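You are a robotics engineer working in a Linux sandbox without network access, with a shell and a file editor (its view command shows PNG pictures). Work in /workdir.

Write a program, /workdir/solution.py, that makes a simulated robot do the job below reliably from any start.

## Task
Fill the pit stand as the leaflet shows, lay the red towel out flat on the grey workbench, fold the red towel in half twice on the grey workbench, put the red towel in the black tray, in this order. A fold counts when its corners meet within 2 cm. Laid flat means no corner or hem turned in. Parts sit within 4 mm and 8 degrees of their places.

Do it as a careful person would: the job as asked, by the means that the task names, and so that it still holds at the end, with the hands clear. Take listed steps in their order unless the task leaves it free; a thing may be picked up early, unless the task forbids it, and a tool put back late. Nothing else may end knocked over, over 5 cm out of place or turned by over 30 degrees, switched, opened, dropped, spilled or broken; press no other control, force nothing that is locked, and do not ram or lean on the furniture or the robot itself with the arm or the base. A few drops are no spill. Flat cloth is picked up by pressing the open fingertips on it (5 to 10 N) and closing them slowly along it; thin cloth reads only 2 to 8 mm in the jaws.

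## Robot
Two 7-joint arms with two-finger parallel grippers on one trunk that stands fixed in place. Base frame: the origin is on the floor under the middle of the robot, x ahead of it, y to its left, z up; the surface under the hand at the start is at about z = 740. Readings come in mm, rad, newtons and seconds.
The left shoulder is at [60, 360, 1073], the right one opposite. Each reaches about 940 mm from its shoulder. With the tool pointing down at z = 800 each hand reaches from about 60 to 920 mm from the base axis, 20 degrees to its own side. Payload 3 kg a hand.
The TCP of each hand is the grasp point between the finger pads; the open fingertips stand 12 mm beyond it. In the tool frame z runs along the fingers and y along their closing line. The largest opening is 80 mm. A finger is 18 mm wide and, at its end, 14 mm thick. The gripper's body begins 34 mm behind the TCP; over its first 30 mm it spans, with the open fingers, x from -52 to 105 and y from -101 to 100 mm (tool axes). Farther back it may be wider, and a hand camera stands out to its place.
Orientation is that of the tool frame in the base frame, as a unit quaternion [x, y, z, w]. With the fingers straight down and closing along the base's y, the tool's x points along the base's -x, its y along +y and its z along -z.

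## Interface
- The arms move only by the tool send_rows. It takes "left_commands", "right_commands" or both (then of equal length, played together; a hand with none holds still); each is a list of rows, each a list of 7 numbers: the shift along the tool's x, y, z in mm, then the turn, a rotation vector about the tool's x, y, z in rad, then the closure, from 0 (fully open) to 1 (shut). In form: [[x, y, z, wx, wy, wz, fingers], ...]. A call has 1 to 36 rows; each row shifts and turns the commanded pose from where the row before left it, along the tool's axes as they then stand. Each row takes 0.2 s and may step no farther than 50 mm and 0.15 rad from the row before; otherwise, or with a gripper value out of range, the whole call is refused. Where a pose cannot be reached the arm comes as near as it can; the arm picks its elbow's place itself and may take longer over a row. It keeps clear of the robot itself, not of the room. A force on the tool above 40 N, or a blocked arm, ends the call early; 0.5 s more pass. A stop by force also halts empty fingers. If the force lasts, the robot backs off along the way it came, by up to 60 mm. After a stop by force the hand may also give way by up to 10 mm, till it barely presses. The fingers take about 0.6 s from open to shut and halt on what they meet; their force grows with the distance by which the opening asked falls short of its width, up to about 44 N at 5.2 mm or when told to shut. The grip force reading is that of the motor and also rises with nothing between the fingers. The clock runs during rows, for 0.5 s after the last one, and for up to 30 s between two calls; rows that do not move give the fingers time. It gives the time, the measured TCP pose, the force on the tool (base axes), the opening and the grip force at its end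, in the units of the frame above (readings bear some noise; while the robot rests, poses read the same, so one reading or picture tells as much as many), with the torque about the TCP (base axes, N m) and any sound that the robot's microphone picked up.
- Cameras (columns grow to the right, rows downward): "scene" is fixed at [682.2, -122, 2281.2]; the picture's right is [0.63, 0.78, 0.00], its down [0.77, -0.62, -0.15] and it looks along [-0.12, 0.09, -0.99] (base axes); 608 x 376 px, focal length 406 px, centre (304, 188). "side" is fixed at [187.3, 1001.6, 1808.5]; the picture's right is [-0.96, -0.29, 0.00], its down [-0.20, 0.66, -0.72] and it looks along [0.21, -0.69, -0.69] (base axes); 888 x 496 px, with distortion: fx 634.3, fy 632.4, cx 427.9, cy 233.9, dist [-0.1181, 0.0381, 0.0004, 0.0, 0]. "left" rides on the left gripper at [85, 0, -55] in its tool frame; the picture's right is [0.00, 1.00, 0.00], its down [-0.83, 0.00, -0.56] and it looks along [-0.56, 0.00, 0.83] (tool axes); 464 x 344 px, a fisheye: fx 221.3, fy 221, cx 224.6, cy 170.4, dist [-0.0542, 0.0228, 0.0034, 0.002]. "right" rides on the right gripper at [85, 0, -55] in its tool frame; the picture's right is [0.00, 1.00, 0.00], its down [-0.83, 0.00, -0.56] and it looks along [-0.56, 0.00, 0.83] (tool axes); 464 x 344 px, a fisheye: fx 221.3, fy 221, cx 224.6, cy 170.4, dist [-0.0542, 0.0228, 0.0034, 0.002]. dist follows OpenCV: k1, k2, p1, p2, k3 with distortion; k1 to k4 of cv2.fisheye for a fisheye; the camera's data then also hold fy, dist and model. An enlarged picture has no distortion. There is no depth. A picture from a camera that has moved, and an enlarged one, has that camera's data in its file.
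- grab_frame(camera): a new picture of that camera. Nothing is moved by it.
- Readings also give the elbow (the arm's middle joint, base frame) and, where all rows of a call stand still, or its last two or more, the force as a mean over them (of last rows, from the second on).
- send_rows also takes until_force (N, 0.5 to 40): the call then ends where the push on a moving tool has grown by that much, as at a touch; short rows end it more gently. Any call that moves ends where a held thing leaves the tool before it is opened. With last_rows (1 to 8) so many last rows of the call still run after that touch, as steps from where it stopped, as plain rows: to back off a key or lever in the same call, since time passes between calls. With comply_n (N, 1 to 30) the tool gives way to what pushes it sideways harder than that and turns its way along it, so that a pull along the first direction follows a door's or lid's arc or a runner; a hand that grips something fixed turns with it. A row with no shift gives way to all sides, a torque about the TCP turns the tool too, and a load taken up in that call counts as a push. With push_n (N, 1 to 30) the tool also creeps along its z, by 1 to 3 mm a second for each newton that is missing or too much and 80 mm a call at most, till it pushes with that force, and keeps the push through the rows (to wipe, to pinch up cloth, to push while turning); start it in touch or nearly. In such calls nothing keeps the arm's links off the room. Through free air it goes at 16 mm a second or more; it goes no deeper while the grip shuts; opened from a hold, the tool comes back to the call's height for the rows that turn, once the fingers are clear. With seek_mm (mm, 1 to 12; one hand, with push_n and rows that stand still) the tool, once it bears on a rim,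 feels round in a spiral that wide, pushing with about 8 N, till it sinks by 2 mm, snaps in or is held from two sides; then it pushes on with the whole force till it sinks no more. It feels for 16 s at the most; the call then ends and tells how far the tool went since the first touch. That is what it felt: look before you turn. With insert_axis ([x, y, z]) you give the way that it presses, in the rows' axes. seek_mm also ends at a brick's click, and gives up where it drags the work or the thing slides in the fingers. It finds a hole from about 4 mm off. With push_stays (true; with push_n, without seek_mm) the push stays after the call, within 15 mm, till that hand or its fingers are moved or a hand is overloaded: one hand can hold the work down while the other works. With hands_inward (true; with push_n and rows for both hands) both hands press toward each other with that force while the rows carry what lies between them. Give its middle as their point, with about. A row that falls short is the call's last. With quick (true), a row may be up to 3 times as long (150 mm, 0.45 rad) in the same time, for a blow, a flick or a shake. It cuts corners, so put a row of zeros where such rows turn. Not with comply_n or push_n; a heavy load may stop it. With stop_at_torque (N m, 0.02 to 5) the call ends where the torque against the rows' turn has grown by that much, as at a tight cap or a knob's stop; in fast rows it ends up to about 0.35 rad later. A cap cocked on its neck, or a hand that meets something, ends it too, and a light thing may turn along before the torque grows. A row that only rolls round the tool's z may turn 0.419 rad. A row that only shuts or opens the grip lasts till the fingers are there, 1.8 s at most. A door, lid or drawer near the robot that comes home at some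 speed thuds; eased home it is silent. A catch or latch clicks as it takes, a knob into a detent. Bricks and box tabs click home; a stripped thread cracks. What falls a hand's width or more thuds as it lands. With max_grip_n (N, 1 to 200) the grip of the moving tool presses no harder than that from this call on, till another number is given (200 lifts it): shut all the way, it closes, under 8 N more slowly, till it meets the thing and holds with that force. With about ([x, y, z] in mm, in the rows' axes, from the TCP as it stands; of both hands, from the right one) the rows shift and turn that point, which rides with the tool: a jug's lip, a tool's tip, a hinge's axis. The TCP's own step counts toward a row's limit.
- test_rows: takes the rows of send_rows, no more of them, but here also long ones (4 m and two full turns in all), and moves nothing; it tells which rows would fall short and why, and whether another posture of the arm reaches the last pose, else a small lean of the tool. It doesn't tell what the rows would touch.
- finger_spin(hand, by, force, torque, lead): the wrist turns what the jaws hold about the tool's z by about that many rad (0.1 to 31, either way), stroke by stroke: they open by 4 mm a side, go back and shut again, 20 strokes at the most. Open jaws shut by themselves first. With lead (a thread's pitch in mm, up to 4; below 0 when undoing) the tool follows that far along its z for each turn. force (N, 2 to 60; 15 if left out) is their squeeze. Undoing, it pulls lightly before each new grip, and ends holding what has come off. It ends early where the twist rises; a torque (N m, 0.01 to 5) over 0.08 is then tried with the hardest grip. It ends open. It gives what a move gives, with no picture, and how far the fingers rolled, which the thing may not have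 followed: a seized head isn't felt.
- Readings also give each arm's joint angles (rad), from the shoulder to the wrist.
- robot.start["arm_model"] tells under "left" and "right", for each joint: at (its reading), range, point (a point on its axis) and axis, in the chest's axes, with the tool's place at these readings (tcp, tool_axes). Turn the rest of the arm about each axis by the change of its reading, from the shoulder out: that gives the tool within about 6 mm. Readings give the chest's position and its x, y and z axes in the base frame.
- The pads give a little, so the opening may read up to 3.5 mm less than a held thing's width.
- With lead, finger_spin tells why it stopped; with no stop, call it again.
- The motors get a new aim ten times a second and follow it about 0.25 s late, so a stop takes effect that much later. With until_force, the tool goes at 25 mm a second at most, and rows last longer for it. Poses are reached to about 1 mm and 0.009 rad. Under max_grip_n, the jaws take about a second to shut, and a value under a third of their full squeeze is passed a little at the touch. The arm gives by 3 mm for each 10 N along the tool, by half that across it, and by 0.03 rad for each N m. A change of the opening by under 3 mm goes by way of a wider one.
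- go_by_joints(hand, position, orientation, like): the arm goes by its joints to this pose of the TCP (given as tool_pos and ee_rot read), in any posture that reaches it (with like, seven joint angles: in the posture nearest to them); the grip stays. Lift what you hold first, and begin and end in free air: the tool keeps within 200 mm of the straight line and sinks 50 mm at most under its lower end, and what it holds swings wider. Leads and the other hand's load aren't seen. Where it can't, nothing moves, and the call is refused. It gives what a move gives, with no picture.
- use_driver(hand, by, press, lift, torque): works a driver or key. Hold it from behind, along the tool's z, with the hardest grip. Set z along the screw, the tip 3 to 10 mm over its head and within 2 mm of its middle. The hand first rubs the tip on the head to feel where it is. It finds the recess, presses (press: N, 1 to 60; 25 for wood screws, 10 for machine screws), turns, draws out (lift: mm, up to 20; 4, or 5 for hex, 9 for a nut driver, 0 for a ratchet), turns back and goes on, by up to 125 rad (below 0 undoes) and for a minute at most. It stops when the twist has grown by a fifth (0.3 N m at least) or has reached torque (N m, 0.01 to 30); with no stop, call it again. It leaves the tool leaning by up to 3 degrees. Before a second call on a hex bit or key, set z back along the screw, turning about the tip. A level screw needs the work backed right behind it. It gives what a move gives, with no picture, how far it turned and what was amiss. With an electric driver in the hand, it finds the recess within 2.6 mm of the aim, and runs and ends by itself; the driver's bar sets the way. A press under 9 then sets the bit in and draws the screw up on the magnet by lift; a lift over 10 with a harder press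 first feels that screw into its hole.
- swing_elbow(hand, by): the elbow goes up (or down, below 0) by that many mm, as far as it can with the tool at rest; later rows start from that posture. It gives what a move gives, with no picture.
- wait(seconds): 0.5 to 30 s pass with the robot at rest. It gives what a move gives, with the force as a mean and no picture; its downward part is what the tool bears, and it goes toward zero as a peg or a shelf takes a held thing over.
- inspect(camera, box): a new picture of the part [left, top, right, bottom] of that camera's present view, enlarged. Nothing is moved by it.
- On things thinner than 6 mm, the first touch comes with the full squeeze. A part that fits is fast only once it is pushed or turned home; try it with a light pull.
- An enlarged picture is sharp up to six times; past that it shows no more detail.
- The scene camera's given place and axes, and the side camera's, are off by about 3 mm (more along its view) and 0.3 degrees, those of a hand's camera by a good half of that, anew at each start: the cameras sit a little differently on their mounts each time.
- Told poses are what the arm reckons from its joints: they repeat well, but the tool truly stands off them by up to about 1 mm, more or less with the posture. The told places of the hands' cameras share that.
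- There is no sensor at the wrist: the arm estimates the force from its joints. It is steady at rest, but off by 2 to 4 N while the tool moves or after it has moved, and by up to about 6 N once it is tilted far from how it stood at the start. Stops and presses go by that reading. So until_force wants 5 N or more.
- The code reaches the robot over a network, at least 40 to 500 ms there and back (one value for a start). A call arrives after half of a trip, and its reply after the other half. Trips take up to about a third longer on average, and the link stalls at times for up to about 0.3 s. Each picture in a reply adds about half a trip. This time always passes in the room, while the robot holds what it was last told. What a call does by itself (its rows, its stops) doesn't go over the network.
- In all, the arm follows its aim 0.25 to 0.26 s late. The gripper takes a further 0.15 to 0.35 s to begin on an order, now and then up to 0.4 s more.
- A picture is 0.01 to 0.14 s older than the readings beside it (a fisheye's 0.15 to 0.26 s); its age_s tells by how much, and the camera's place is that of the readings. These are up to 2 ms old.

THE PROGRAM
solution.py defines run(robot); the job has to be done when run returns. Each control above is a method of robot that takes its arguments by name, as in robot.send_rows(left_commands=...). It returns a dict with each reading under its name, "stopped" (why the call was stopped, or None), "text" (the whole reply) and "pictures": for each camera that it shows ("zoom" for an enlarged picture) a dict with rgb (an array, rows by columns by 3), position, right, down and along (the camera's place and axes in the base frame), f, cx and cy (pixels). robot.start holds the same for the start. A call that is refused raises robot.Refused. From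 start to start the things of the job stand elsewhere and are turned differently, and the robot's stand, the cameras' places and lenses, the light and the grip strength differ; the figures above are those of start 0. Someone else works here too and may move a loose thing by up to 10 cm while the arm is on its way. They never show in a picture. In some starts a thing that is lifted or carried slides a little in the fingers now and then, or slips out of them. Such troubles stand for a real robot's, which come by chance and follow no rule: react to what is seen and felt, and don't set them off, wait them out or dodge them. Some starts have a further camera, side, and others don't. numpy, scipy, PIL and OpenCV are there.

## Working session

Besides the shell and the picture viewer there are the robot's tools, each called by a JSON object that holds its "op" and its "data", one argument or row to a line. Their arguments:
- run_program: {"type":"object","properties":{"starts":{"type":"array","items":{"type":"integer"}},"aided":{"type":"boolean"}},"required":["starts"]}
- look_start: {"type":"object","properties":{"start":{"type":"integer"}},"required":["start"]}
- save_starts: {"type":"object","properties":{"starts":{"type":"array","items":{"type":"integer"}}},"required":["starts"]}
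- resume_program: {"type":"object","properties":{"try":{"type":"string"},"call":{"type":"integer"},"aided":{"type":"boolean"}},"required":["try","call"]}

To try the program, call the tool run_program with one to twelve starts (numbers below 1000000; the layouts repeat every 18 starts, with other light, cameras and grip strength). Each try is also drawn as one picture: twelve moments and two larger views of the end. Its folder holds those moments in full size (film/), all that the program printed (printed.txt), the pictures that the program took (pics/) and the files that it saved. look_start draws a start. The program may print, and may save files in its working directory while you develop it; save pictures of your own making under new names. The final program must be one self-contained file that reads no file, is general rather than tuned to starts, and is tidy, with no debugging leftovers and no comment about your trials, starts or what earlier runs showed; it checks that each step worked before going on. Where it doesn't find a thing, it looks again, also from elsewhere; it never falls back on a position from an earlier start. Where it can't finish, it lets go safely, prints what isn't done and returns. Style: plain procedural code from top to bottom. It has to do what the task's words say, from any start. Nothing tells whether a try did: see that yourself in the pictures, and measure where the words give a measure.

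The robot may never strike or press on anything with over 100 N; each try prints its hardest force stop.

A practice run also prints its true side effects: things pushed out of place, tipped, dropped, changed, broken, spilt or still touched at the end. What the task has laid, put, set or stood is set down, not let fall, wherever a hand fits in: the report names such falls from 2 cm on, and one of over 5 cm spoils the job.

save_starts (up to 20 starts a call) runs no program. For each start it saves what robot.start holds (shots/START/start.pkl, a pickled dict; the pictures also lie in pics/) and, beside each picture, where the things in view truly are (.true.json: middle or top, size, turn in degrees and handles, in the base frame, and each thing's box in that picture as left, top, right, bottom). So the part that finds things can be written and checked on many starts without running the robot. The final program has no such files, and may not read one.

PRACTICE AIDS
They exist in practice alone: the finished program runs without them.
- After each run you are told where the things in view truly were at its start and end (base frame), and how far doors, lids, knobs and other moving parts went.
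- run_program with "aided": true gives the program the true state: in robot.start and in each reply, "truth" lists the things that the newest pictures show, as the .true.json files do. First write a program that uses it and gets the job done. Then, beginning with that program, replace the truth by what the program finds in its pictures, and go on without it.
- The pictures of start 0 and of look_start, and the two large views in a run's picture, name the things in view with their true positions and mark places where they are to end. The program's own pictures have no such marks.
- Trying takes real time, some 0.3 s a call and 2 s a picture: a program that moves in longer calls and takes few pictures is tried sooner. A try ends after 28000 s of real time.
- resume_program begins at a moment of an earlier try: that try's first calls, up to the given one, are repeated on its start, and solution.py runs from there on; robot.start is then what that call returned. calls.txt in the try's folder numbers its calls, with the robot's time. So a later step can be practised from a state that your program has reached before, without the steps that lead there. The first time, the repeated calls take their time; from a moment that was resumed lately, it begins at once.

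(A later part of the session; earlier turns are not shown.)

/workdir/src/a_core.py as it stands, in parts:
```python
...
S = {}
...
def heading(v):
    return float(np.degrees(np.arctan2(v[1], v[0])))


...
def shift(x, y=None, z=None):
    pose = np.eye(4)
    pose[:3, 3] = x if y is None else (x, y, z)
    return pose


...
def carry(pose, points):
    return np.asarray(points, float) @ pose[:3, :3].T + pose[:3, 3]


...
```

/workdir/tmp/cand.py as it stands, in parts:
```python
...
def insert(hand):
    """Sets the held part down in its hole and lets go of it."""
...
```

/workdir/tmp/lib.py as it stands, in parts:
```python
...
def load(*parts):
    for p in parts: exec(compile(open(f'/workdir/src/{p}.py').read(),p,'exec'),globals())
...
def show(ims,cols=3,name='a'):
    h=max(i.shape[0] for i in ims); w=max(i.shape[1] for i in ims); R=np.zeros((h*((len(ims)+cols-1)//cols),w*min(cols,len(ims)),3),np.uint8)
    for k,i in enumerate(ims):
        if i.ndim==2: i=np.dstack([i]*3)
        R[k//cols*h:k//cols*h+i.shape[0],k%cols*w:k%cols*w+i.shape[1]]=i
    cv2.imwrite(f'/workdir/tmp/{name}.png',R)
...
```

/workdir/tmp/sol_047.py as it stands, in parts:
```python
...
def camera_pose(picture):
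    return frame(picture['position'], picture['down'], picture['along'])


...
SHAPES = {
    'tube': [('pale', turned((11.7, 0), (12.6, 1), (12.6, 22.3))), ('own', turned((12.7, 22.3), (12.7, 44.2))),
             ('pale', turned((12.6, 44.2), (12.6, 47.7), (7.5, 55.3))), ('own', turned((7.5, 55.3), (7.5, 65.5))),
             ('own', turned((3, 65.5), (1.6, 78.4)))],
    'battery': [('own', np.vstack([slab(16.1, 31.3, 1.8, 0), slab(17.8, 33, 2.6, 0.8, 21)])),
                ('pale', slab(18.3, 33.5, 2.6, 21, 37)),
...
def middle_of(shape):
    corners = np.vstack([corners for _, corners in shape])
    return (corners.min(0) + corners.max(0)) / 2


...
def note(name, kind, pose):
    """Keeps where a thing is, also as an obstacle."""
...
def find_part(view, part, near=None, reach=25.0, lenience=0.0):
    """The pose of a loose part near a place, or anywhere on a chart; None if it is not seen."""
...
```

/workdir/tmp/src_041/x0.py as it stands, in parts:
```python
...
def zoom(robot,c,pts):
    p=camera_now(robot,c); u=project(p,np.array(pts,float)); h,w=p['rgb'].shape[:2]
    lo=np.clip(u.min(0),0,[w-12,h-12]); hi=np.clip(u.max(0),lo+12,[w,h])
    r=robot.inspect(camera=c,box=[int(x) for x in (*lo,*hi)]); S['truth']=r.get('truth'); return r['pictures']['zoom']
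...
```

View /workdir/runs/047_start200/film.png

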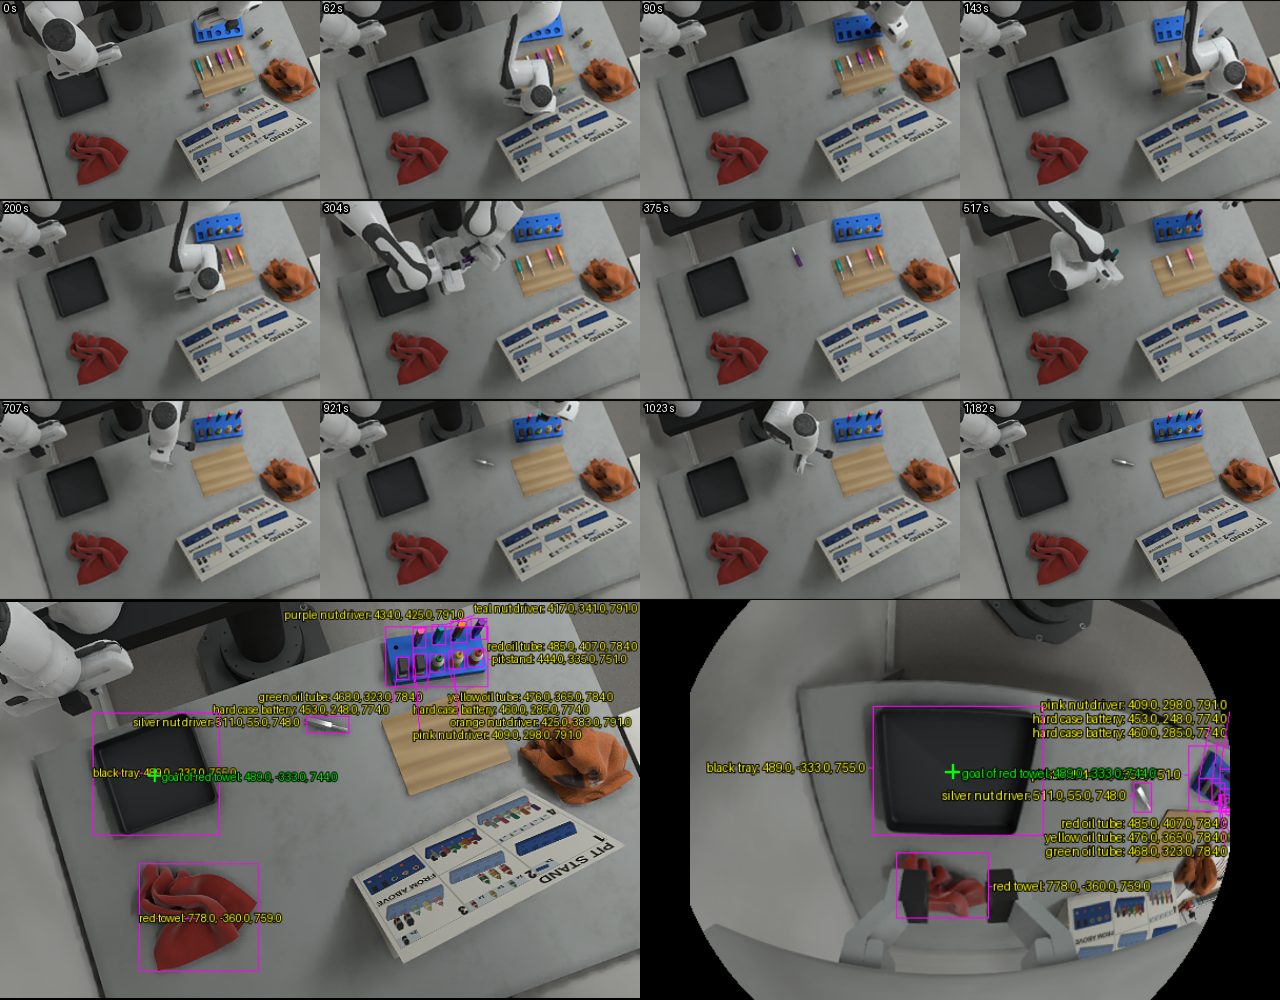

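View /workdir/runs/047_start199/film.png

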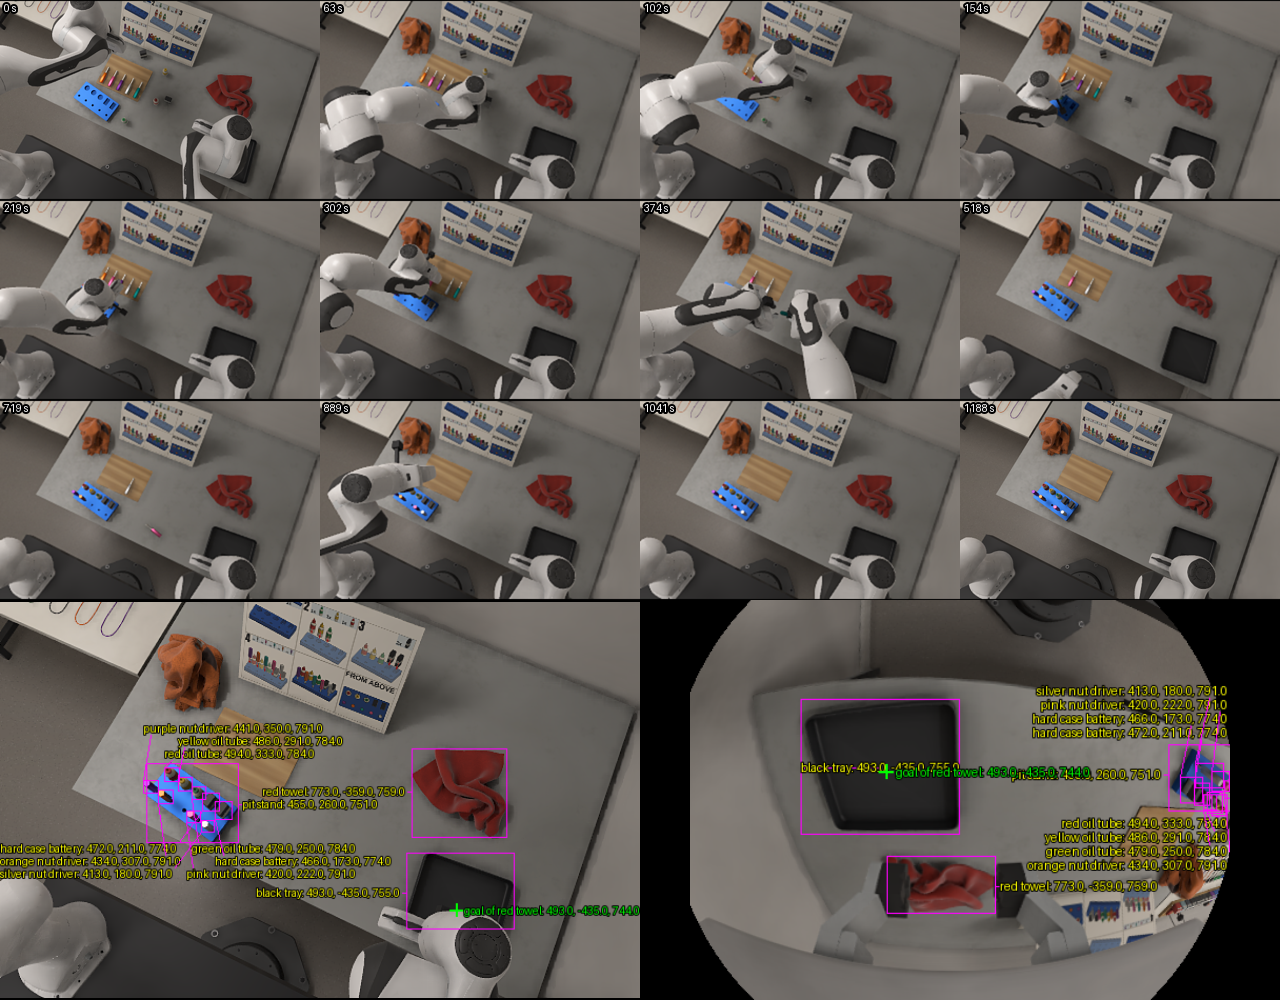

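View /workdir/runs/047_start195/film.png

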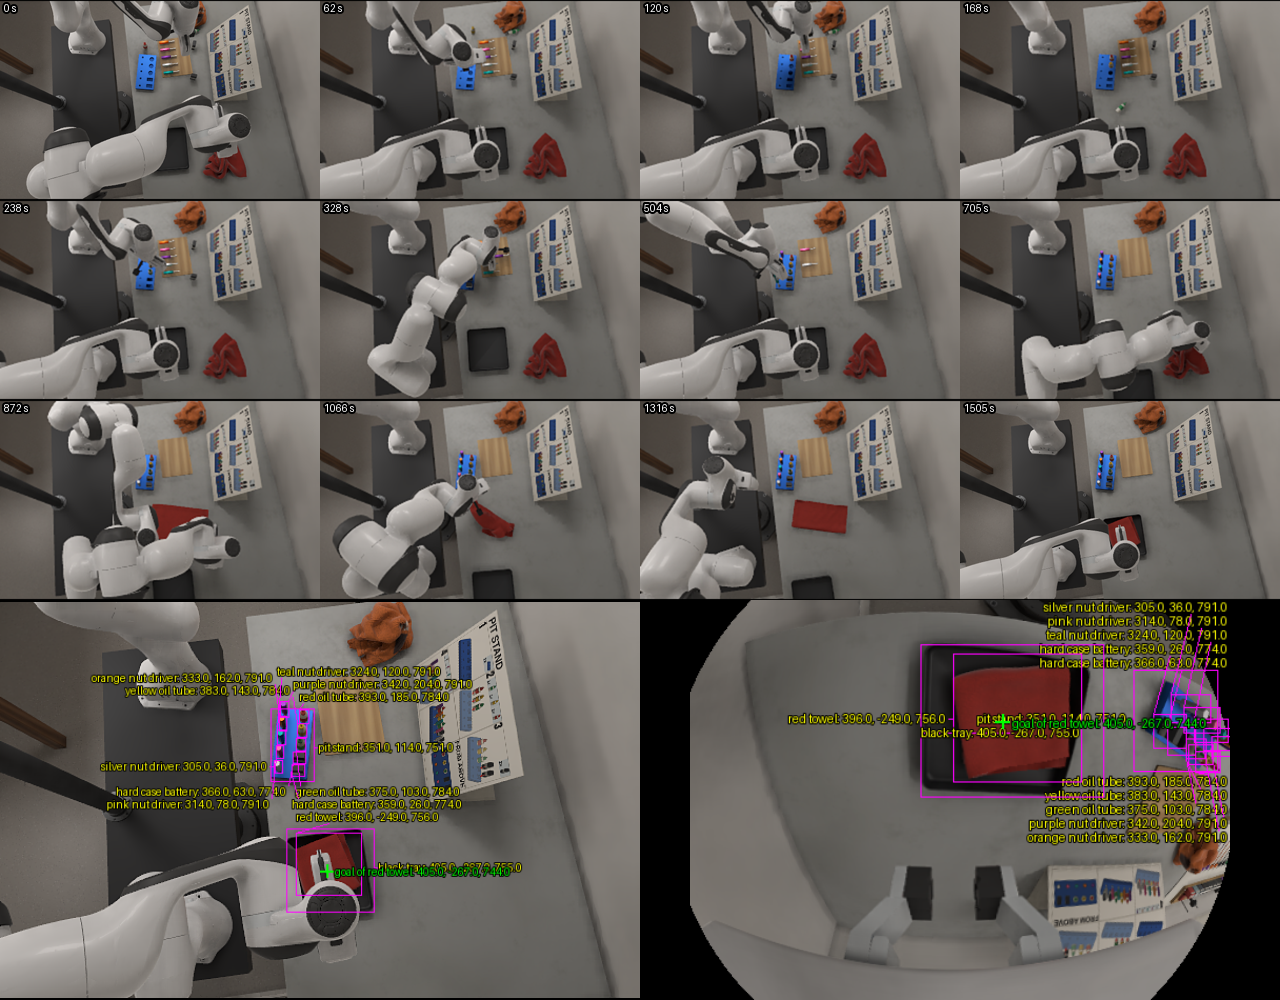

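```bash
cd /workdir; sed -n 296,322p src/e_stand.py; sed -n 100,288p src/d_scene.py; awk '$2>640 && $2<800' runs/047_start200/calls.txt | tr '\n' ';'; ls runs/047_start200/pics | wc -l; ls runs/047_start200/pics | tail -4
```

```text
            for start in [pose] + best_matches(view, SHAPES[part['kind']], part['colour'], starts, 0.7)]
    log('taker', [round(f[1], 2) for f in fits], err(part, pose, tool), [err(part, f[0], tool) for f in fits])
    pose, _ = max(fits + [(pose, 0.5)], key=lambda fit: fit[1] - 0.005 * apart(part['kind'], fit[0], pose))
    take = pose @ plan[taker]['grip']
    if length(place_of(take - tool)) < 25 or angle_between(take, pose_of(taker)) > 14:
        raise Trouble(f'the {part["name"]} has slid too far in the fingers')
    S['opening'][taker] = thickness(part, inverse(plan[taker]['grip'])) + PLAY + 3
    move({taker: [pose @ shift(0, 0, 50) @ plan[taker]['grip'], S['opening'][taker]]})
    lower_to_touch(taker, take, 8.0)
    if length(place_of(pose_of(taker) - take)) > 4:
        raise Trouble('the hands met')
    grip(taker, part, pose)
    let_go(giver, PLAY + 5)
    move({giver: [tool @ shift(0, 0, -70)]}, pace=25.0)
    check_hold(taker)


def grips_to_move(part, pose):
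    """The ways to take a part that is only to be set down elsewhere."""
    kind = part['kind']
    if abs(pose[2, 2]) < 0.9:
        return [dict(g, cost=g['cost'] + 5 * rank) for rank, from_foot in enumerate([SIDE_GRIP[kind], *SPARE_GRIPS[kind]])
                for g in side_grips(part, pose, from_foot)]
    upper_end = shift(0, 0, END_GRIP[kind]) if pose[2, 2] > 0 else raised(ON_HEAD, SHAFT_GRIP)
    return [{'grip': upper_end @ pointing_down([0, 0, 0], spin, lean), 'cost': abs(lean) / 8}
            for spin in range(0, 360, 30 if kind == 'tube' else 90) for lean in (0, -15, 15, -30, -42)]


def free_room(places, ignore=()):
    """How far the places on the bench are from its edge and from all that is on it."""
    return np.min([bench_margin(places)] + [level_distance(n, places) for n in S['obstacles'] if n not in ignore], 0)


def floor_at(place):
    """The height of what a loose part rests on at this place."""
    for name, height in (('stand', STAND_HEIGHT), ('board', BOARD_HEIGHT), ('tray', 4.0)):
        if name in S['obstacles'] and level_distance(name, place) < 5:
            return BENCH_Z + height
    return BENCH_Z


def middle_place(view):
    return on_level(view, np.array(view['rgb'].shape[1::-1]) / 2, BENCH_Z + 20)


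def blank(view, points, layer='maps'):
    """Rules out what lies within the points' outline in a view."""
    if carry(inverse(view['pose']), points)[:, 2].min() > 20:
        hull = cv2.convexHull(np.round(project(view, points)).astype(np.int32))
        cv2.fillConvexPoly(view[layer], hull, (0, 0, 0, 0))


def likely_places(view, blur, height, count, background=1.0):
    """The places where a patch, some four times the blur across, stands out most by the colour sought."""
    own = view['maps'][..., 0].copy()
    relief = cv2.GaussianBlur(own, (0, 0), blur) - background * cv2.GaussianBlur(own, (0, 0), 2.5 * blur)
    peaks = np.argwhere((relief == ndimage.maximum_filter(relief, 6 * blur)) & (relief > 0.04))
    peaks = peaks[np.argsort(-relief[tuple(peaks.T)])[:count]]
    return list(on_level(view, peaks[:, ::-1], BENCH_Z + height))


def find_bench(view):
    maps = features(view, 'pale', middle_place(view), 3.0)
    score, pose = search(maps, SHAPES['bench'], RESTS['bench'], middle_place(view), 160)
    return pose if score > 0.15 else None


def find_large(view, kind):
    """The pose of the stand, the board, the tray or the leaflet in the view, or None."""
    shape = stand_shape() if kind == 'stand' else SHAPES[kind]
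    maps = features(view, LARGE_THINGS[kind], middle_place(view), 3.0)
    if kind == 'leaflet' and 'stand' in S['poses']:
        blank(maps, solid_of('stand', S['poses']['stand']))
    found = [search(maps, shape, RESTS[kind], place, 200 if kind == 'leaflet' else 90)
             for place in likely_places(maps, 12, middle_of(shape)[2], 2, 0.5)]
    score, pose = max(found, key=lambda entry: entry[0], default=(0, None))
    return refine(view, shape, pose, ON_THE_LEVEL, 4.0)[0] if score > 0.48 else None


def standing_out(view):
    """How surely each pixel of a view's maps differs from its wider surroundings."""
    image = cv2.resize(view['rgb'], view['maps'].shape[1::-1], interpolation=cv2.INTER_AREA)
    ground = cv2.medianBlur(image, 51).astype(np.float32)
    contrast = np.abs(cv2.GaussianBlur(image, (0, 0), 0.8) - ground).max(2) / (ground.mean(2) + 10)
    return cv2.morphologyEx(np.clip(contrast / 0.06 - 1.6, 0, 1), cv2.MORPH_CLOSE, np.ones((5, 5)))


def changed_since(earlier, view):
    """Which pixels of a chart's maps are near something that an earlier chart showed otherwise."""
    places = on_level(view, all_pixels(view['maps']), BENCH_Z)
    then = cv2.GaussianBlur(sample(earlier['rgb'], project(earlier, places)), (0, 0), 2.0)
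    now = cv2.GaussianBlur(cv2.resize(view['rgb'], then.shape[1::-1], interpolation=cv2.INTER_AREA), (0, 0), 2.0)
    return ndimage.maximum_filter(cv2.absdiff(then, now).max(2) > 0.08 * now.mean(2) + 4, 15)


def find_part(view, part, near=None, reach=25.0, lenience=0.0):
    """The pose of a loose part near a place, or anywhere on a chart; None if it is not seen."""
    shape, maps = SHAPES[part['kind']], features(view, part['colour'], middle_place(view), 1.1)
    if part['colour'] == 'silver':
        # Silver is as grey as the bench, so it is told by its contrast and by what has changed.
        maps['maps'][..., 0] = maps['maps'][..., 1] * standing_out(maps)
        if view['camera'] in S['first charts']:
            maps['maps'] *= changed_since(S['first charts'][view['camera']], maps)[..., None]
            lenience = 0.2
    before_leaflet = -6 if part['kind'] == 'driver' else 45
    blank(maps, solid_of('leaflet', S['poses']['leaflet'] @ shift(on_leaflet((0, before_leaflet))[0])))
    for other in S['parts']:
        if other is not part and part['colour'] in (other['colour'], 'silver') and other['name'] in S['poses']:
            blank(maps, solid_of(other['kind'], S['poses'][other['name']]))
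    places = [(near, reach)]
    if near is None:
        maps['maps'] *= (bench_margin(on_level(maps, all_pixels(maps['maps']), BENCH_Z + 30)) > -20)[..., None]
        for pose in part['not at']:
            blank(maps, solid_of(part['kind'], pose))
        places = [(place, reach) for place in likely_places(maps, 7, 25, 8)]
        if part['colour'] == 'silver' and 'board' in S['poses']:
            places.append((place_of(S['poses']['board']), 130))
    found = [search(maps, shape, RESTS[part['kind']], *place, floor_at) for place in places]
    found = [(score, pose) for score, pose in found if bench_margin(carry(pose, middle_of(shape))) > -5]
    score, pose = max(found, key=lambda entry: entry[0], default=(0, None))
    S['score'] = score
    if score < SURE_SCORE[part['kind']] - lenience:
        return None
    return refine(view, shape, pose, ON_THE_LEVEL)[0]


def charts(zoom=3.0, area=WHOLE_BENCH):
    """Charts of the bench, one after the other: from the fixed cameras, then from the hands held over it."""
    for camera in S['fixed']:
        yield chart(camera, *area, zoom)
    for hand, aside in (('left', -180), ('left', 40), ('right', 150)):
        try:
            park(OTHER[hand])
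            rise(hand)
            lookout = pointing_down(shoulder(hand) + (440, aside, 70), 0, -30)
            go_to_one_of(hand, [{'poses': [lookout @ turn(UP, spin)], 'cost': abs(spin) / 30} for spin in (-60, -30, 30, 60)])
        except Trouble:
            continue
        yield chart(hand, *area, 2.0)


def survey():
    """Finds all that is not known: the large things and the loose parts."""
    for hand in HANDS:
        calibrate(hand)
        park(hand, off_the_bench=True)
        calibrate(hand)
    for view in charts():
        for kind in ['bench', *LARGE_THINGS]:
            if kind not in S['poses']:
                pose = find_bench(view) if kind == 'bench' else find_large(view, kind)
                if pose is not None:
                    note(kind, kind, pose)
                    S['seen by'][kind] = view['camera']
        heaps = patches(coloured(balanced(view), 'orange') > 0.3)
        if 'shirt' not in S['obstacles'] and heaps and len(heaps[0]) > 6000:
            note_heap('shirt', view, heaps[0], 70)
            S['seen by']['shirt'] = view['camera']
        heaps = patches(coloured(balanced(view), 'red') > 0.3)
        if 'towel' not in S['obstacles'] and heaps and len(heaps[0]) > 6000:
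            note_heap('towel', view, heaps[0], 60)
            S['seen by']['towel'] = view['camera']
        if 'bench' not in S['poses'] or 'leaflet' not in S['poses']:
            continue
        for part in S['parts']:
            pose = None if part['name'] in S['poses'] else find_part(view, part)
            if pose is not None:
                note(part['name'], part['kind'], pose)
                S['seen by'][part['name']] = view['camera']
                if part['colour'] == 'silver' and view['camera'] in S['fixed']:
                    without_it = dict(view, rgb=view['rgb'].copy())
                    blank(without_it, solid_of(part['kind'], pose), 'rgb')
                    S['first charts'].setdefault(view['camera'], without_it)
        if all(name in S['poses'] for name in [*LARGE_THINGS, *(p['name'] for p in S['parts'])]):
            return


def require(*names):
    """Looks for the things unless their places are known."""
    if not all(name in S['poses'] for name in names):
        survey()
    for name in names:
        if name not in S['poses']:
            raise Trouble(f'the {name} is not seen')
    return True


def calibrate(hand):
    """Finds how far the hand's camera sits off its told place, by where it sees the open fingers' pads."""
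    if S['drift'][hand].any() or width_of(hand) < FULL_OPENING - 1:
        return
    tool = pose_of(hand)
    view = look(hand, carry(tool, box_corners((0, 0, 4), (24, 118, 30))))
    starts = [shift(deeper * unit(place_of(tool - view['pose']))) @ tool for deeper in range(-12, 13, 3)]
    fits = [refine(view, SHAPES['pads'], start, np.array([8, 8, 8, 0, 0, 0]), 1.5)
            for start in best_matches(view, SHAPES['pads'], 'black', starts, 0.6)]
    pose, share = max(fits, key=lambda fit: fit[1])
    log('calibrate', hand, share, place_of(pose - tool) @ view['pose'][:3, :3])
    if share > 0.6:
        S['drift'][hand] = place_of(tool - pose) @ view['pose'][:3, :3]


def correct_drift(camera, drift):
    """Shifts a fixed camera, and all that it has found, by what it was seen to be off."""
    if camera in HANDS or length(drift) > 25:
        return
    S['drift'][camera] = S['drift'][camera] + drift @ S['cameras'][camera]['pose'][:3, :3]
    if camera in S['first charts']:
        S['first charts'][camera]['pose'] = shift(drift) @ S['first charts'][camera]['pose']
    for name in S['obstacles']:
        if S['seen by'].get(name) == camera:
            S['obstacles'][name] = [(shift(drift) @ pose, *form) for pose, *form in S['obstacles'][name]]
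            if name in S['poses']:
                S['poses'][name] = shift(drift) @ S['poses'][name]


392 642.0 s go_by_joints;393 644.4 s go_by_joints;394 647.4 s go_by_joints;395 647.8 s inspect;396 648.3 s inspect;397 648.9 s inspect;398 649.2 s inspect;399 649.6 s inspect;400 649.9 s inspect;401 650.4 s inspect;402 650.7 s inspect;403 651.1 s inspect;404 651.5 s inspect;405 651.9 s inspect;406 652.2 s inspect;407 652.5 s inspect;408 652.8 s inspect;409 653.2 s inspect;410 653.5 s inspect;411 661.8 s go_by_joints;412 664.1 s go_by_joints;413 666.4 s go_by_joints;414 666.6 s inspect;415 668.9 s send_rows;416 671.3 s go_by_joints;417 673.7 s go_by_joints;418 677.1 s go_by_joints;419 677.3 s inspect;420 679.9 s send_rows;421 682.8 s go_by_joints;422 685.8 s go_by_joints;423 685.9 s inspect;424 688.4 s send_rows;425 691.5 s go_by_joints;426 694.4 s go_by_joints;427 694.6 s inspect;428 697.6 s send_rows;429 700.1 s go_by_joints;430 702.5 s go_by_joints;431 705.0 s go_by_joints;432 705.1 s inspect;433 707.4 s send_rows;434 709.8 s go_by_joints;435 712.2 s go_by_joints;436 715.7 s go_by_joints;437 715.8 s inspect;438 718.1 s send_rows;439 721.1 s go_by_joints;440 724.2 s go_by_joints;441 724.3 s inspect;442 727.5 s send_rows;443 730.4 s go_by_joints;444 733.3 s go_by_joints;445 733.5 s inspect;446 735.8 s send_rows;447 738.2 s go_by_joints;448 740.7 s go_by_joints;449 743.0 s go_by_joints;450 743.1 s inspect;451 745.4 s send_rows;452 748.5 s go_by_joints;453 750.7 s go_by_joints;454 753.4 s go_by_joints;455 753.5 s inspect;456 755.8 s send_rows;457 758.4 s go_by_joints;458 761.5 s go_by_joints;459 763.9 s go_by_joints;460 764.0 s inspect;461 767.1 s send_rows;462 769.5 s go_by_joints;463 771.8 s go_by_joints;464 775.3 s go_by_joints;465 775.4 s inspect;466 778.4 s send_rows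;467 781.3 s go_by_joints;468 784.1 s go_by_joints;469 784.3 s inspect;470 786.7 s send_rows;471 789.8 s go_by_joints;472 792.8 s go_by_joints;473 792.9 s inspect;474 795.2 s send_rows;475 798.2 s go_by_joints;444
710_zoom.json
710_zoom.png
714_zoom.json
714_zoom.png
```

```bash
cd /workdir; cat > tmp/pc.py <<'E'
# pc.py run t0 t1 [cols w h]: montage of hand pictures between two robot times
import sys,glob,json,os
sys.path.insert(0,'/workdir/tmp'); import mont
def pics(run):
    d='/workdir/runs/'+run
    calls=[l.split() for l in open(d+'/calls.txt') if 'inspect' in l]
    fs=sorted(glob.glob(d+'/pics/*zoom.png'),key=lambda f:int(f.split('/')[-1].split('_')[0]))
    assert len(calls)==len(fs),(len(calls),len(fs))
    return [(float(c[1]),f,json.load(open(f[:-4]+'.json')),int(c[0])) for c,f in zip(calls,fs)]
if __name__=='__main__':
    P=[p for p in pics(sys.argv[1]) if float(sys.argv[2])<=p[0]<=float(sys.argv[3]) and p[2]['position'][2]<1500]
    for t,f,j,c in P: print(t,c,os.path.basename(f),j['position'],end='; ')
    a=[int(x) for x in sys.argv[4:]] or [5,320,320]
    mont.m([p[1] for p in P],os.environ.get('OUT','/workdir/tmp/m.png'),a[1],a[2],a[0])
E
python3 tmp/pc.py 047_start200 590 780; echo; OUT=tmp/m1.png python3 tmp/pc.py 047_start199 350 410;  awk '$2>350 && $2<400' runs/047_start199/calls.txt | tr '\n' ';'
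```

```text
598.7 367 407_zoom.png [391.2, 215.7, 920.8]; 599.2 368 408_zoom.png [391.3, 215.6, 920.9]; 601.1 370 410_zoom.png [390.5, 213.9, 904.5]; 608.4 374 415_zoom.png [389.8, 214.0, 1004.1]; 620.9 379 420_zoom.png [679.1, 241.9, 939.7]; 628.4 384 425_zoom.png [680.0, 238.6, 854.9]; 666.6 414 456_zoom.png [561.3, 120.2, 933.0]; 677.3 419 462_zoom.png [461.9, -14.8, 933.8]; 685.9 423 466_zoom.png [559.7, 121.0, 934.2]; 694.6 427 470_zoom.png [460.8, -14.8, 934.1]; 705.1 432 475_zoom.png [550.5, 126.9, 933.1]; 715.8 437 481_zoom.png [452.1, -1.9, 934.6]; 724.3 441 485_zoom.png [554.5, 124.2, 934.4]; 733.5 445 489_zoom.png [461.9, -13.7, 933.1]; 743.1 450 494_zoom.png [551.9, 127.5, 933.0]; 753.5 455 500_zoom.png [462.4, -13.5, 933.5]; 764.0 460 505_zoom.png [551.5, 127.5, 933.5]; 775.4 465 510_zoom.png [462.9, -15.9, 933.7]; 
352.3 210 242_zoom.png [678.7, 93.8, 939.7]; 359.6 215 248_zoom.png [679.1, 89.8, 856.1]; 372.4 222 255_zoom.png [517.9, -122.2, 883.2]; 372.8 223 256_zoom.png [393.0, 106.6, 951.2]; 209 352.2 s go_by_joints;210 352.3 s inspect;211 354.8 s send_rows;212 356.9 s send_rows;213 358.1 s send_rows;214 359.5 s send_rows;215 359.6 s inspect;216 363.6 s go_by_joints;217 364.8 s go_by_joints;218 366.0 s go_by_joints;219 367.2 s go_by_joints;220 369.4 s go_by_joints;221 372.2 s go_by_joints;222 372.4 s inspect;223 372.8 s inspect;224 374.5 s send_rows;225 377.7 s send_rows;226 378.9 s send_rows;227 380.1 s send_rows;228 381.5 s send_rows;229 385.3 s go_by_joints;230 388.4 s go_by_joints;231 389.6 s send_rows;232 390.5 s send_rows;233 392.8 s go_by_joints;234 395.0 s go_by_joints;235 397.9 s go_by_joints;236 398.2 s inspect;237 398.5 s inspect;238 398.8 s inspect;239 399.1 s inspect;240 399.4 s inspect;241 399.8 s inspect;
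```

View /workdir/tmp/m.png

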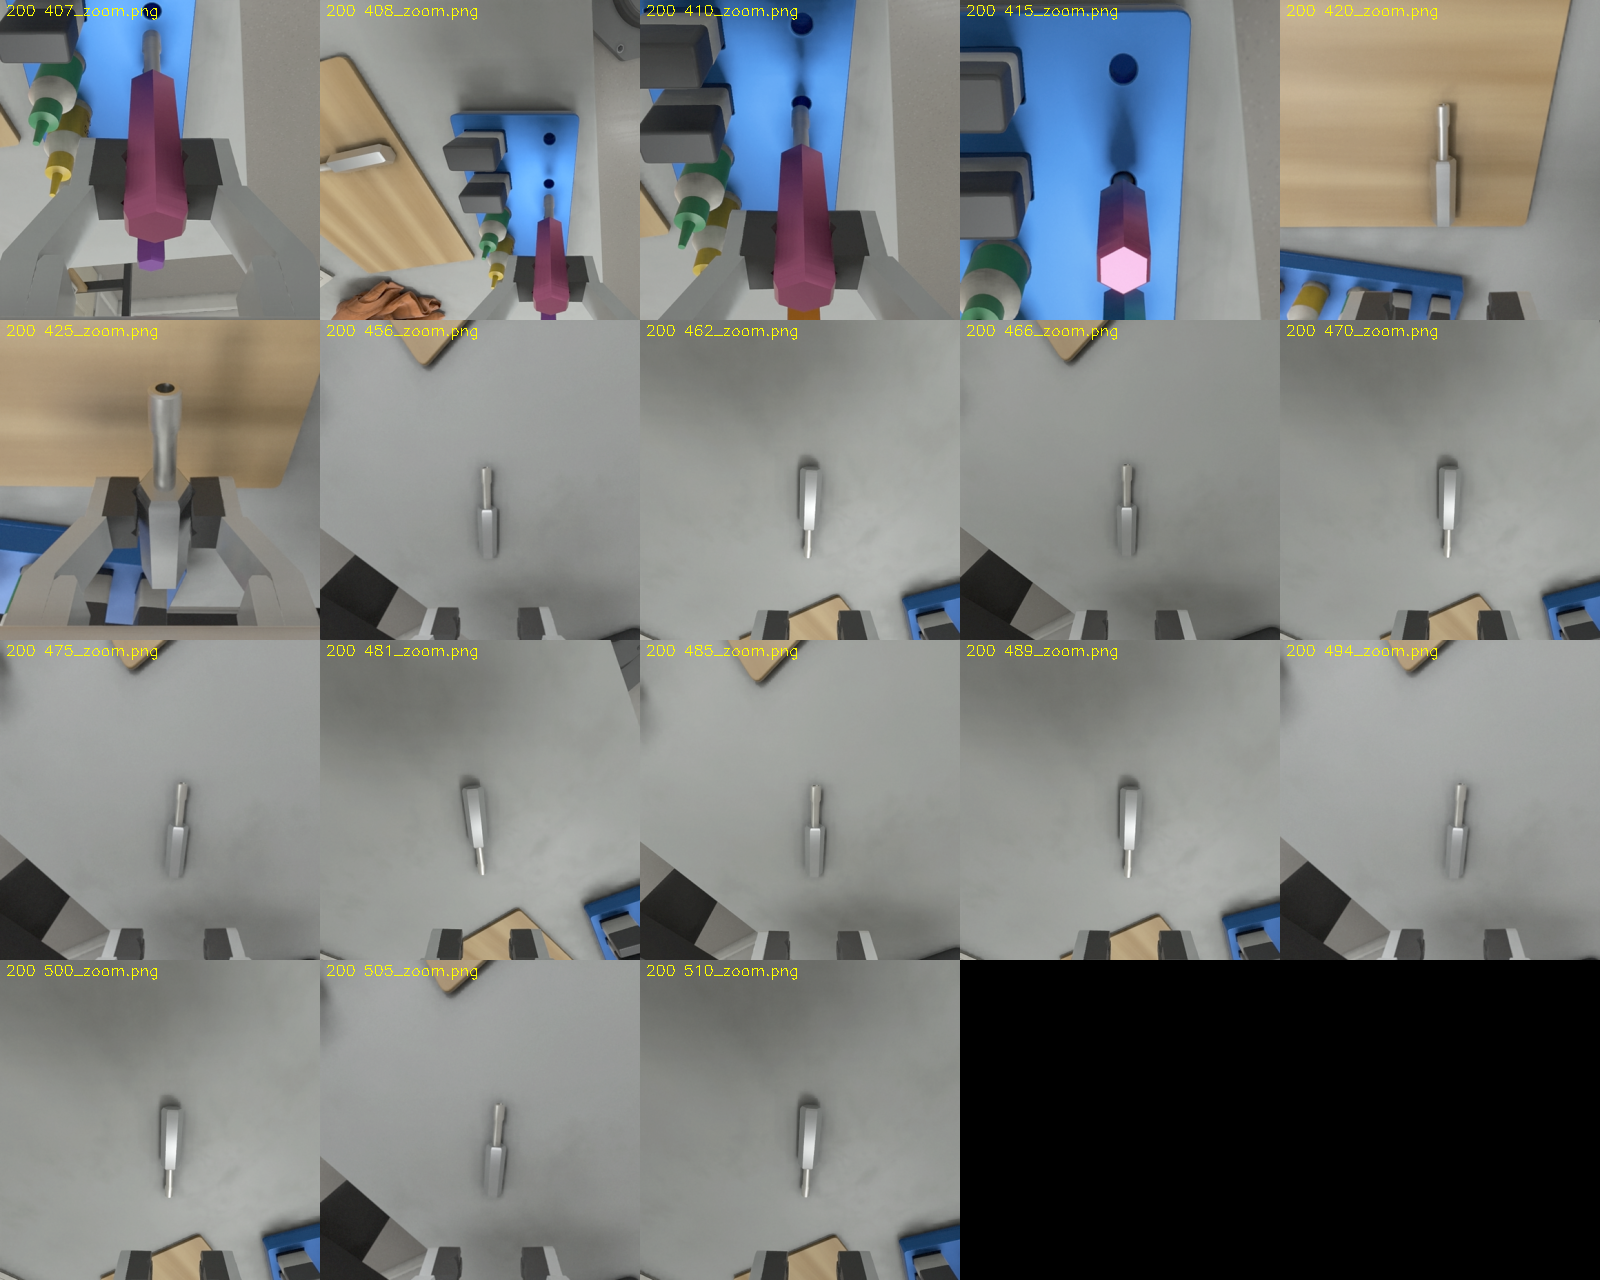

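View /workdir/tmp/m1.png

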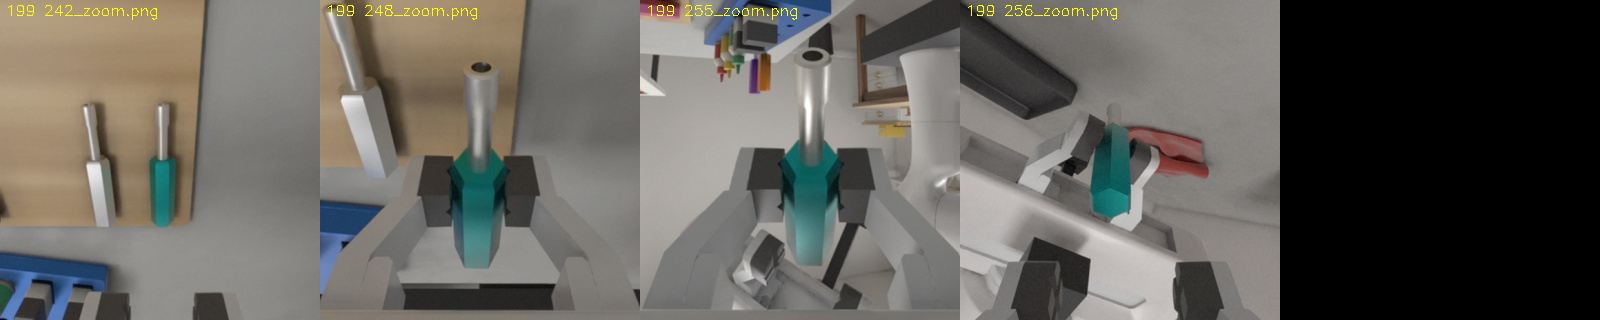

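```bash
cd /workdir; cat > tmp/z12.py <<'E'
import sys; sys.path.insert(0,'tmp')
from pc import pics
import json,mont
exec(open('/workdir/tmp/sol_047.py').read())
from PIL import Image
np.set_printoptions(precision=1,suppress=True,linewidth=200)
def V(f):
    j=json.load(open(f[:-4]+'.json')); v=dict(j,rgb=np.maximum(np.array(Image.open(f).convert('RGB')),1),camera='right'); v['pose']=camera_pose(v); return v
S.update({'poses':{},'obstacles':{},'first charts':{},'parts':[]})
if sys.argv[1]=='a':
    note('bench','bench',shift(770,40,740)); note('leaflet','leaflet',shift(930,200,740))
    part={'name':'s','kind':'driver','colour':'silver','not at':[]}
    for t,f,j,c in pics('047_start200'):
        if 660<t<745:
            p=find_part(V(f),part,np.array([511,55,748.]),lenience=0.1)
            print(t,carry(p,middle_of(SHAPES['driver'])),heading(p[:3,2]))
else:
    P=[p for p in pics('047_start195') if p[0]>560 and p[2]['position'][2]<1500]; show=[]
    for t,f,j,c in P:
        v=V(f); dark=(v['rgb'].max(2)<60).mean()
        if j['f']<380 and dark>0.12: show.append(f); print(t,c,f[-12:],j['position'],'%.2f'%dark)
    mont.m(show,'tmp/m.png',320,320,5)
E
export OMP_NUM_THREADS=1; python3 tmp/z12.py a & python3 tmp/z12.py b; wait; grep -n "^BENCH_SIZE\|^TRAY_SIZE\|^HOVER_Z" src/*.py; grep -n "def apart" -A8 src/*.py; grep -n "def go_through" -B30 -A22 src/a_core.py
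```

```text
570.0 328 370_zoom.png [295.6, -5.1, 920.2] 0.14
629.5 363 407_zoom.png [286.6, -48.0, 920.3] 0.13
670.9 396 441_zoom.png [335.4, -212.7, 935.0] 0.27
684.0 403 448_zoom.png [334.4, -439.2, 905.9] 0.27
1158.5 644 698_zoom.png [532.2, -398.0, 935.2] 0.21
1174.8 663 717_zoom.png [531.8, -397.4, 935.1] 0.21
1186.0 670 725_zoom.png [514.3, -476.0, 904.8] 0.23
1205.0 693 748_zoom.png [536.9, 222.2, 1226.6] 0.15
1293.0 747 803_zoom.png [466.9, -174.0, 854.7] 0.13
1367.7 795 852_zoom.png [606.8, -350.5, 796.5] 0.16
1421.4 825 883_zoom.png [337.5, -474.3, 946.1] 0.24
1432.9 832 890_zoom.png [336.1, -415.4, 915.9] 0.25
1464.1 848 907_zoom.png [418.8, -279.3, 905.4] 0.31
1486.7 861 920_zoom.png [446.3, -610.4, 946.3] 0.26
1500.0 868 927_zoom.png [328.9, -375.1, 915.6] 0.31
1503.1 871 930_zoom.png [402.0, -270.4, 1056.1] 0.26
666.6 [508.8  56.7 748.3] 56.78185964796653
677.3 [509.3  55.  748.3] -125.45277348790877
685.9 [510.   52.2 748.3] 56.44673587405892
694.6 [509.8  55.1 748.3] -126.17233148512084
705.1 [507.8  56.7 748.3] 57.43387152406141
715.8 [504.3  59.1 748.3] -125.36279103894874
724.3 [510.1  52.  748.3] 56.76678759666632
733.5 [508.6  56.1 748.3] -128.17308085435556
743.1 [508.9  57.4 748.3] 56.903943821882564
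src/a_core.py:18:HOVER_Z = BENCH_Z + 210.0
src/d_scene.py:9:BENCH_SIZE = np.array([820.0, 1230.0])
src/d_scene.py:10:TRAY_SIZE = np.array([220.0, 210.0])
src/d_scene.py:58:def apart(kind, a, b):
src/d_scene.py-59-    """How far any point of the thing moves from one pose to the other."""
src/d_scene.py-60-    return length(solid_of(kind, a) - solid_of(kind, b)).max()
src/d_scene.py-61-
src/d_scene.py-62-
src/d_scene.py-63-def note(name, kind, pose):
src/d_scene.py-64-    """Keeps where a thing is, also as an obstacle."""
src/d_scene.py-65-    S['poses'][name] = pose
src/d_scene.py-66-    S['obstacles'][name] = [block(pose @ foot, *form) for foot, *form in BULK[kind]]
392-def joint_way_gap(hand, *stations):
393-    """The least gap on the way through the postures; where the hand sags, the way counts as blocked."""
394-    joints = np.concatenate([np.linspace(a, b, 25) for a, b in zip(stations, stations[1:])])
395-    balls = ball_places(hand, joints[2:-2], width_of(hand))
396-    lowest = (balls[:, FIRST_HAND_BALL:, 2] - RADII[FIRST_HAND_BALL:]).min(1)
397-    sag = lowest.min() - min(lowest[0] - 20, lowest[-1] - 20, BENCH_Z + 100)
398-    return min(room_gap(balls).min(), arms_gap(balls, balls_now(OTHER[hand])).min(), sag)
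399-
400-
401-def go_by_joints(hand, goal):
402-    """Turns the joints straight to the posture; a way that is long, bulges or is refused is taken in halves."""
403-    postures = np.linspace(joints_of(hand), goal, 3)
404-    poses, stride = tool_poses(hand, postures), np.abs(goal - postures[0]).max()
405-    if stride < 3 and length(place_of(poses[1] - (poses[0] + poses[2]) / 2)) < 120:
406-        try:
407-            stopped = call('go_by_joints', hand=hand, position=poses[2, :3, 3].tolist(), like=goal.tolist(),
408-                           orientation=Rotation.from_matrix(poses[2, :3, :3]).as_quat().tolist())['stopped']
409-        except Trouble:
410-            if stride < 0.8:
411-                raise
412-        else:
413-            if stopped:
414-                raise Trouble(stopped)
415-            return
416-    go_by_joints(hand, postures[1])
417-    if np.abs(joints_of(hand) - postures[1]).max() > stride / 3:
418-        raise Trouble(f'the {hand} arm does not take the posture asked of it')
419-    go_by_joints(hand, goal)
420-
421-
422:def go_through(hand, postures):
423-    for before, joints in zip([joints_of(hand), *postures], postures):
424-        if np.abs(joints - before).max() > 0.01:
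425-            go_by_joints(hand, joints)
426-
427-
428-def sidestep(hand, joints):
429-    """The posture itself or, if it is close to the other arm, one with the tool drawn away from that arm."""
430-    def gap(postures):
431-        return arms_gap(ball_places(hand, postures, width_of(hand)), balls_now(OTHER[hand]))
432-
433-    arm, pose = S['arms'][hand], tool_poses(hand, joints[None])[0]
434-    if gap(joints[None]) > 70:
435-        return joints
436-    goals = np.array([shift(140 * way(angle) + up * UP) @ pose for angle in range(0, 360, 30) for up in (0, 70)])
437-    postures, good = solve_joints(hand, np.tile(joints, (len(goals), 1)), goals, 6)
438-    postures = postures[good & (postures > arm['low']).all(1) & (postures < arm['high']).all(1)]
439-    return max(postures, key=lambda p: min(joint_way_gap(hand, joints, p), 15) + gap(p[None]) / 12, default=joints)
440-
441-
442-def detours(hand, first, last):
443-    """Ways between two postures: direct, with the tool kept high, with the arm drawn back and, after troubles, by chance."""
444-    arm, direct = S['arms'][hand], np.linspace(first, last, 5)
```

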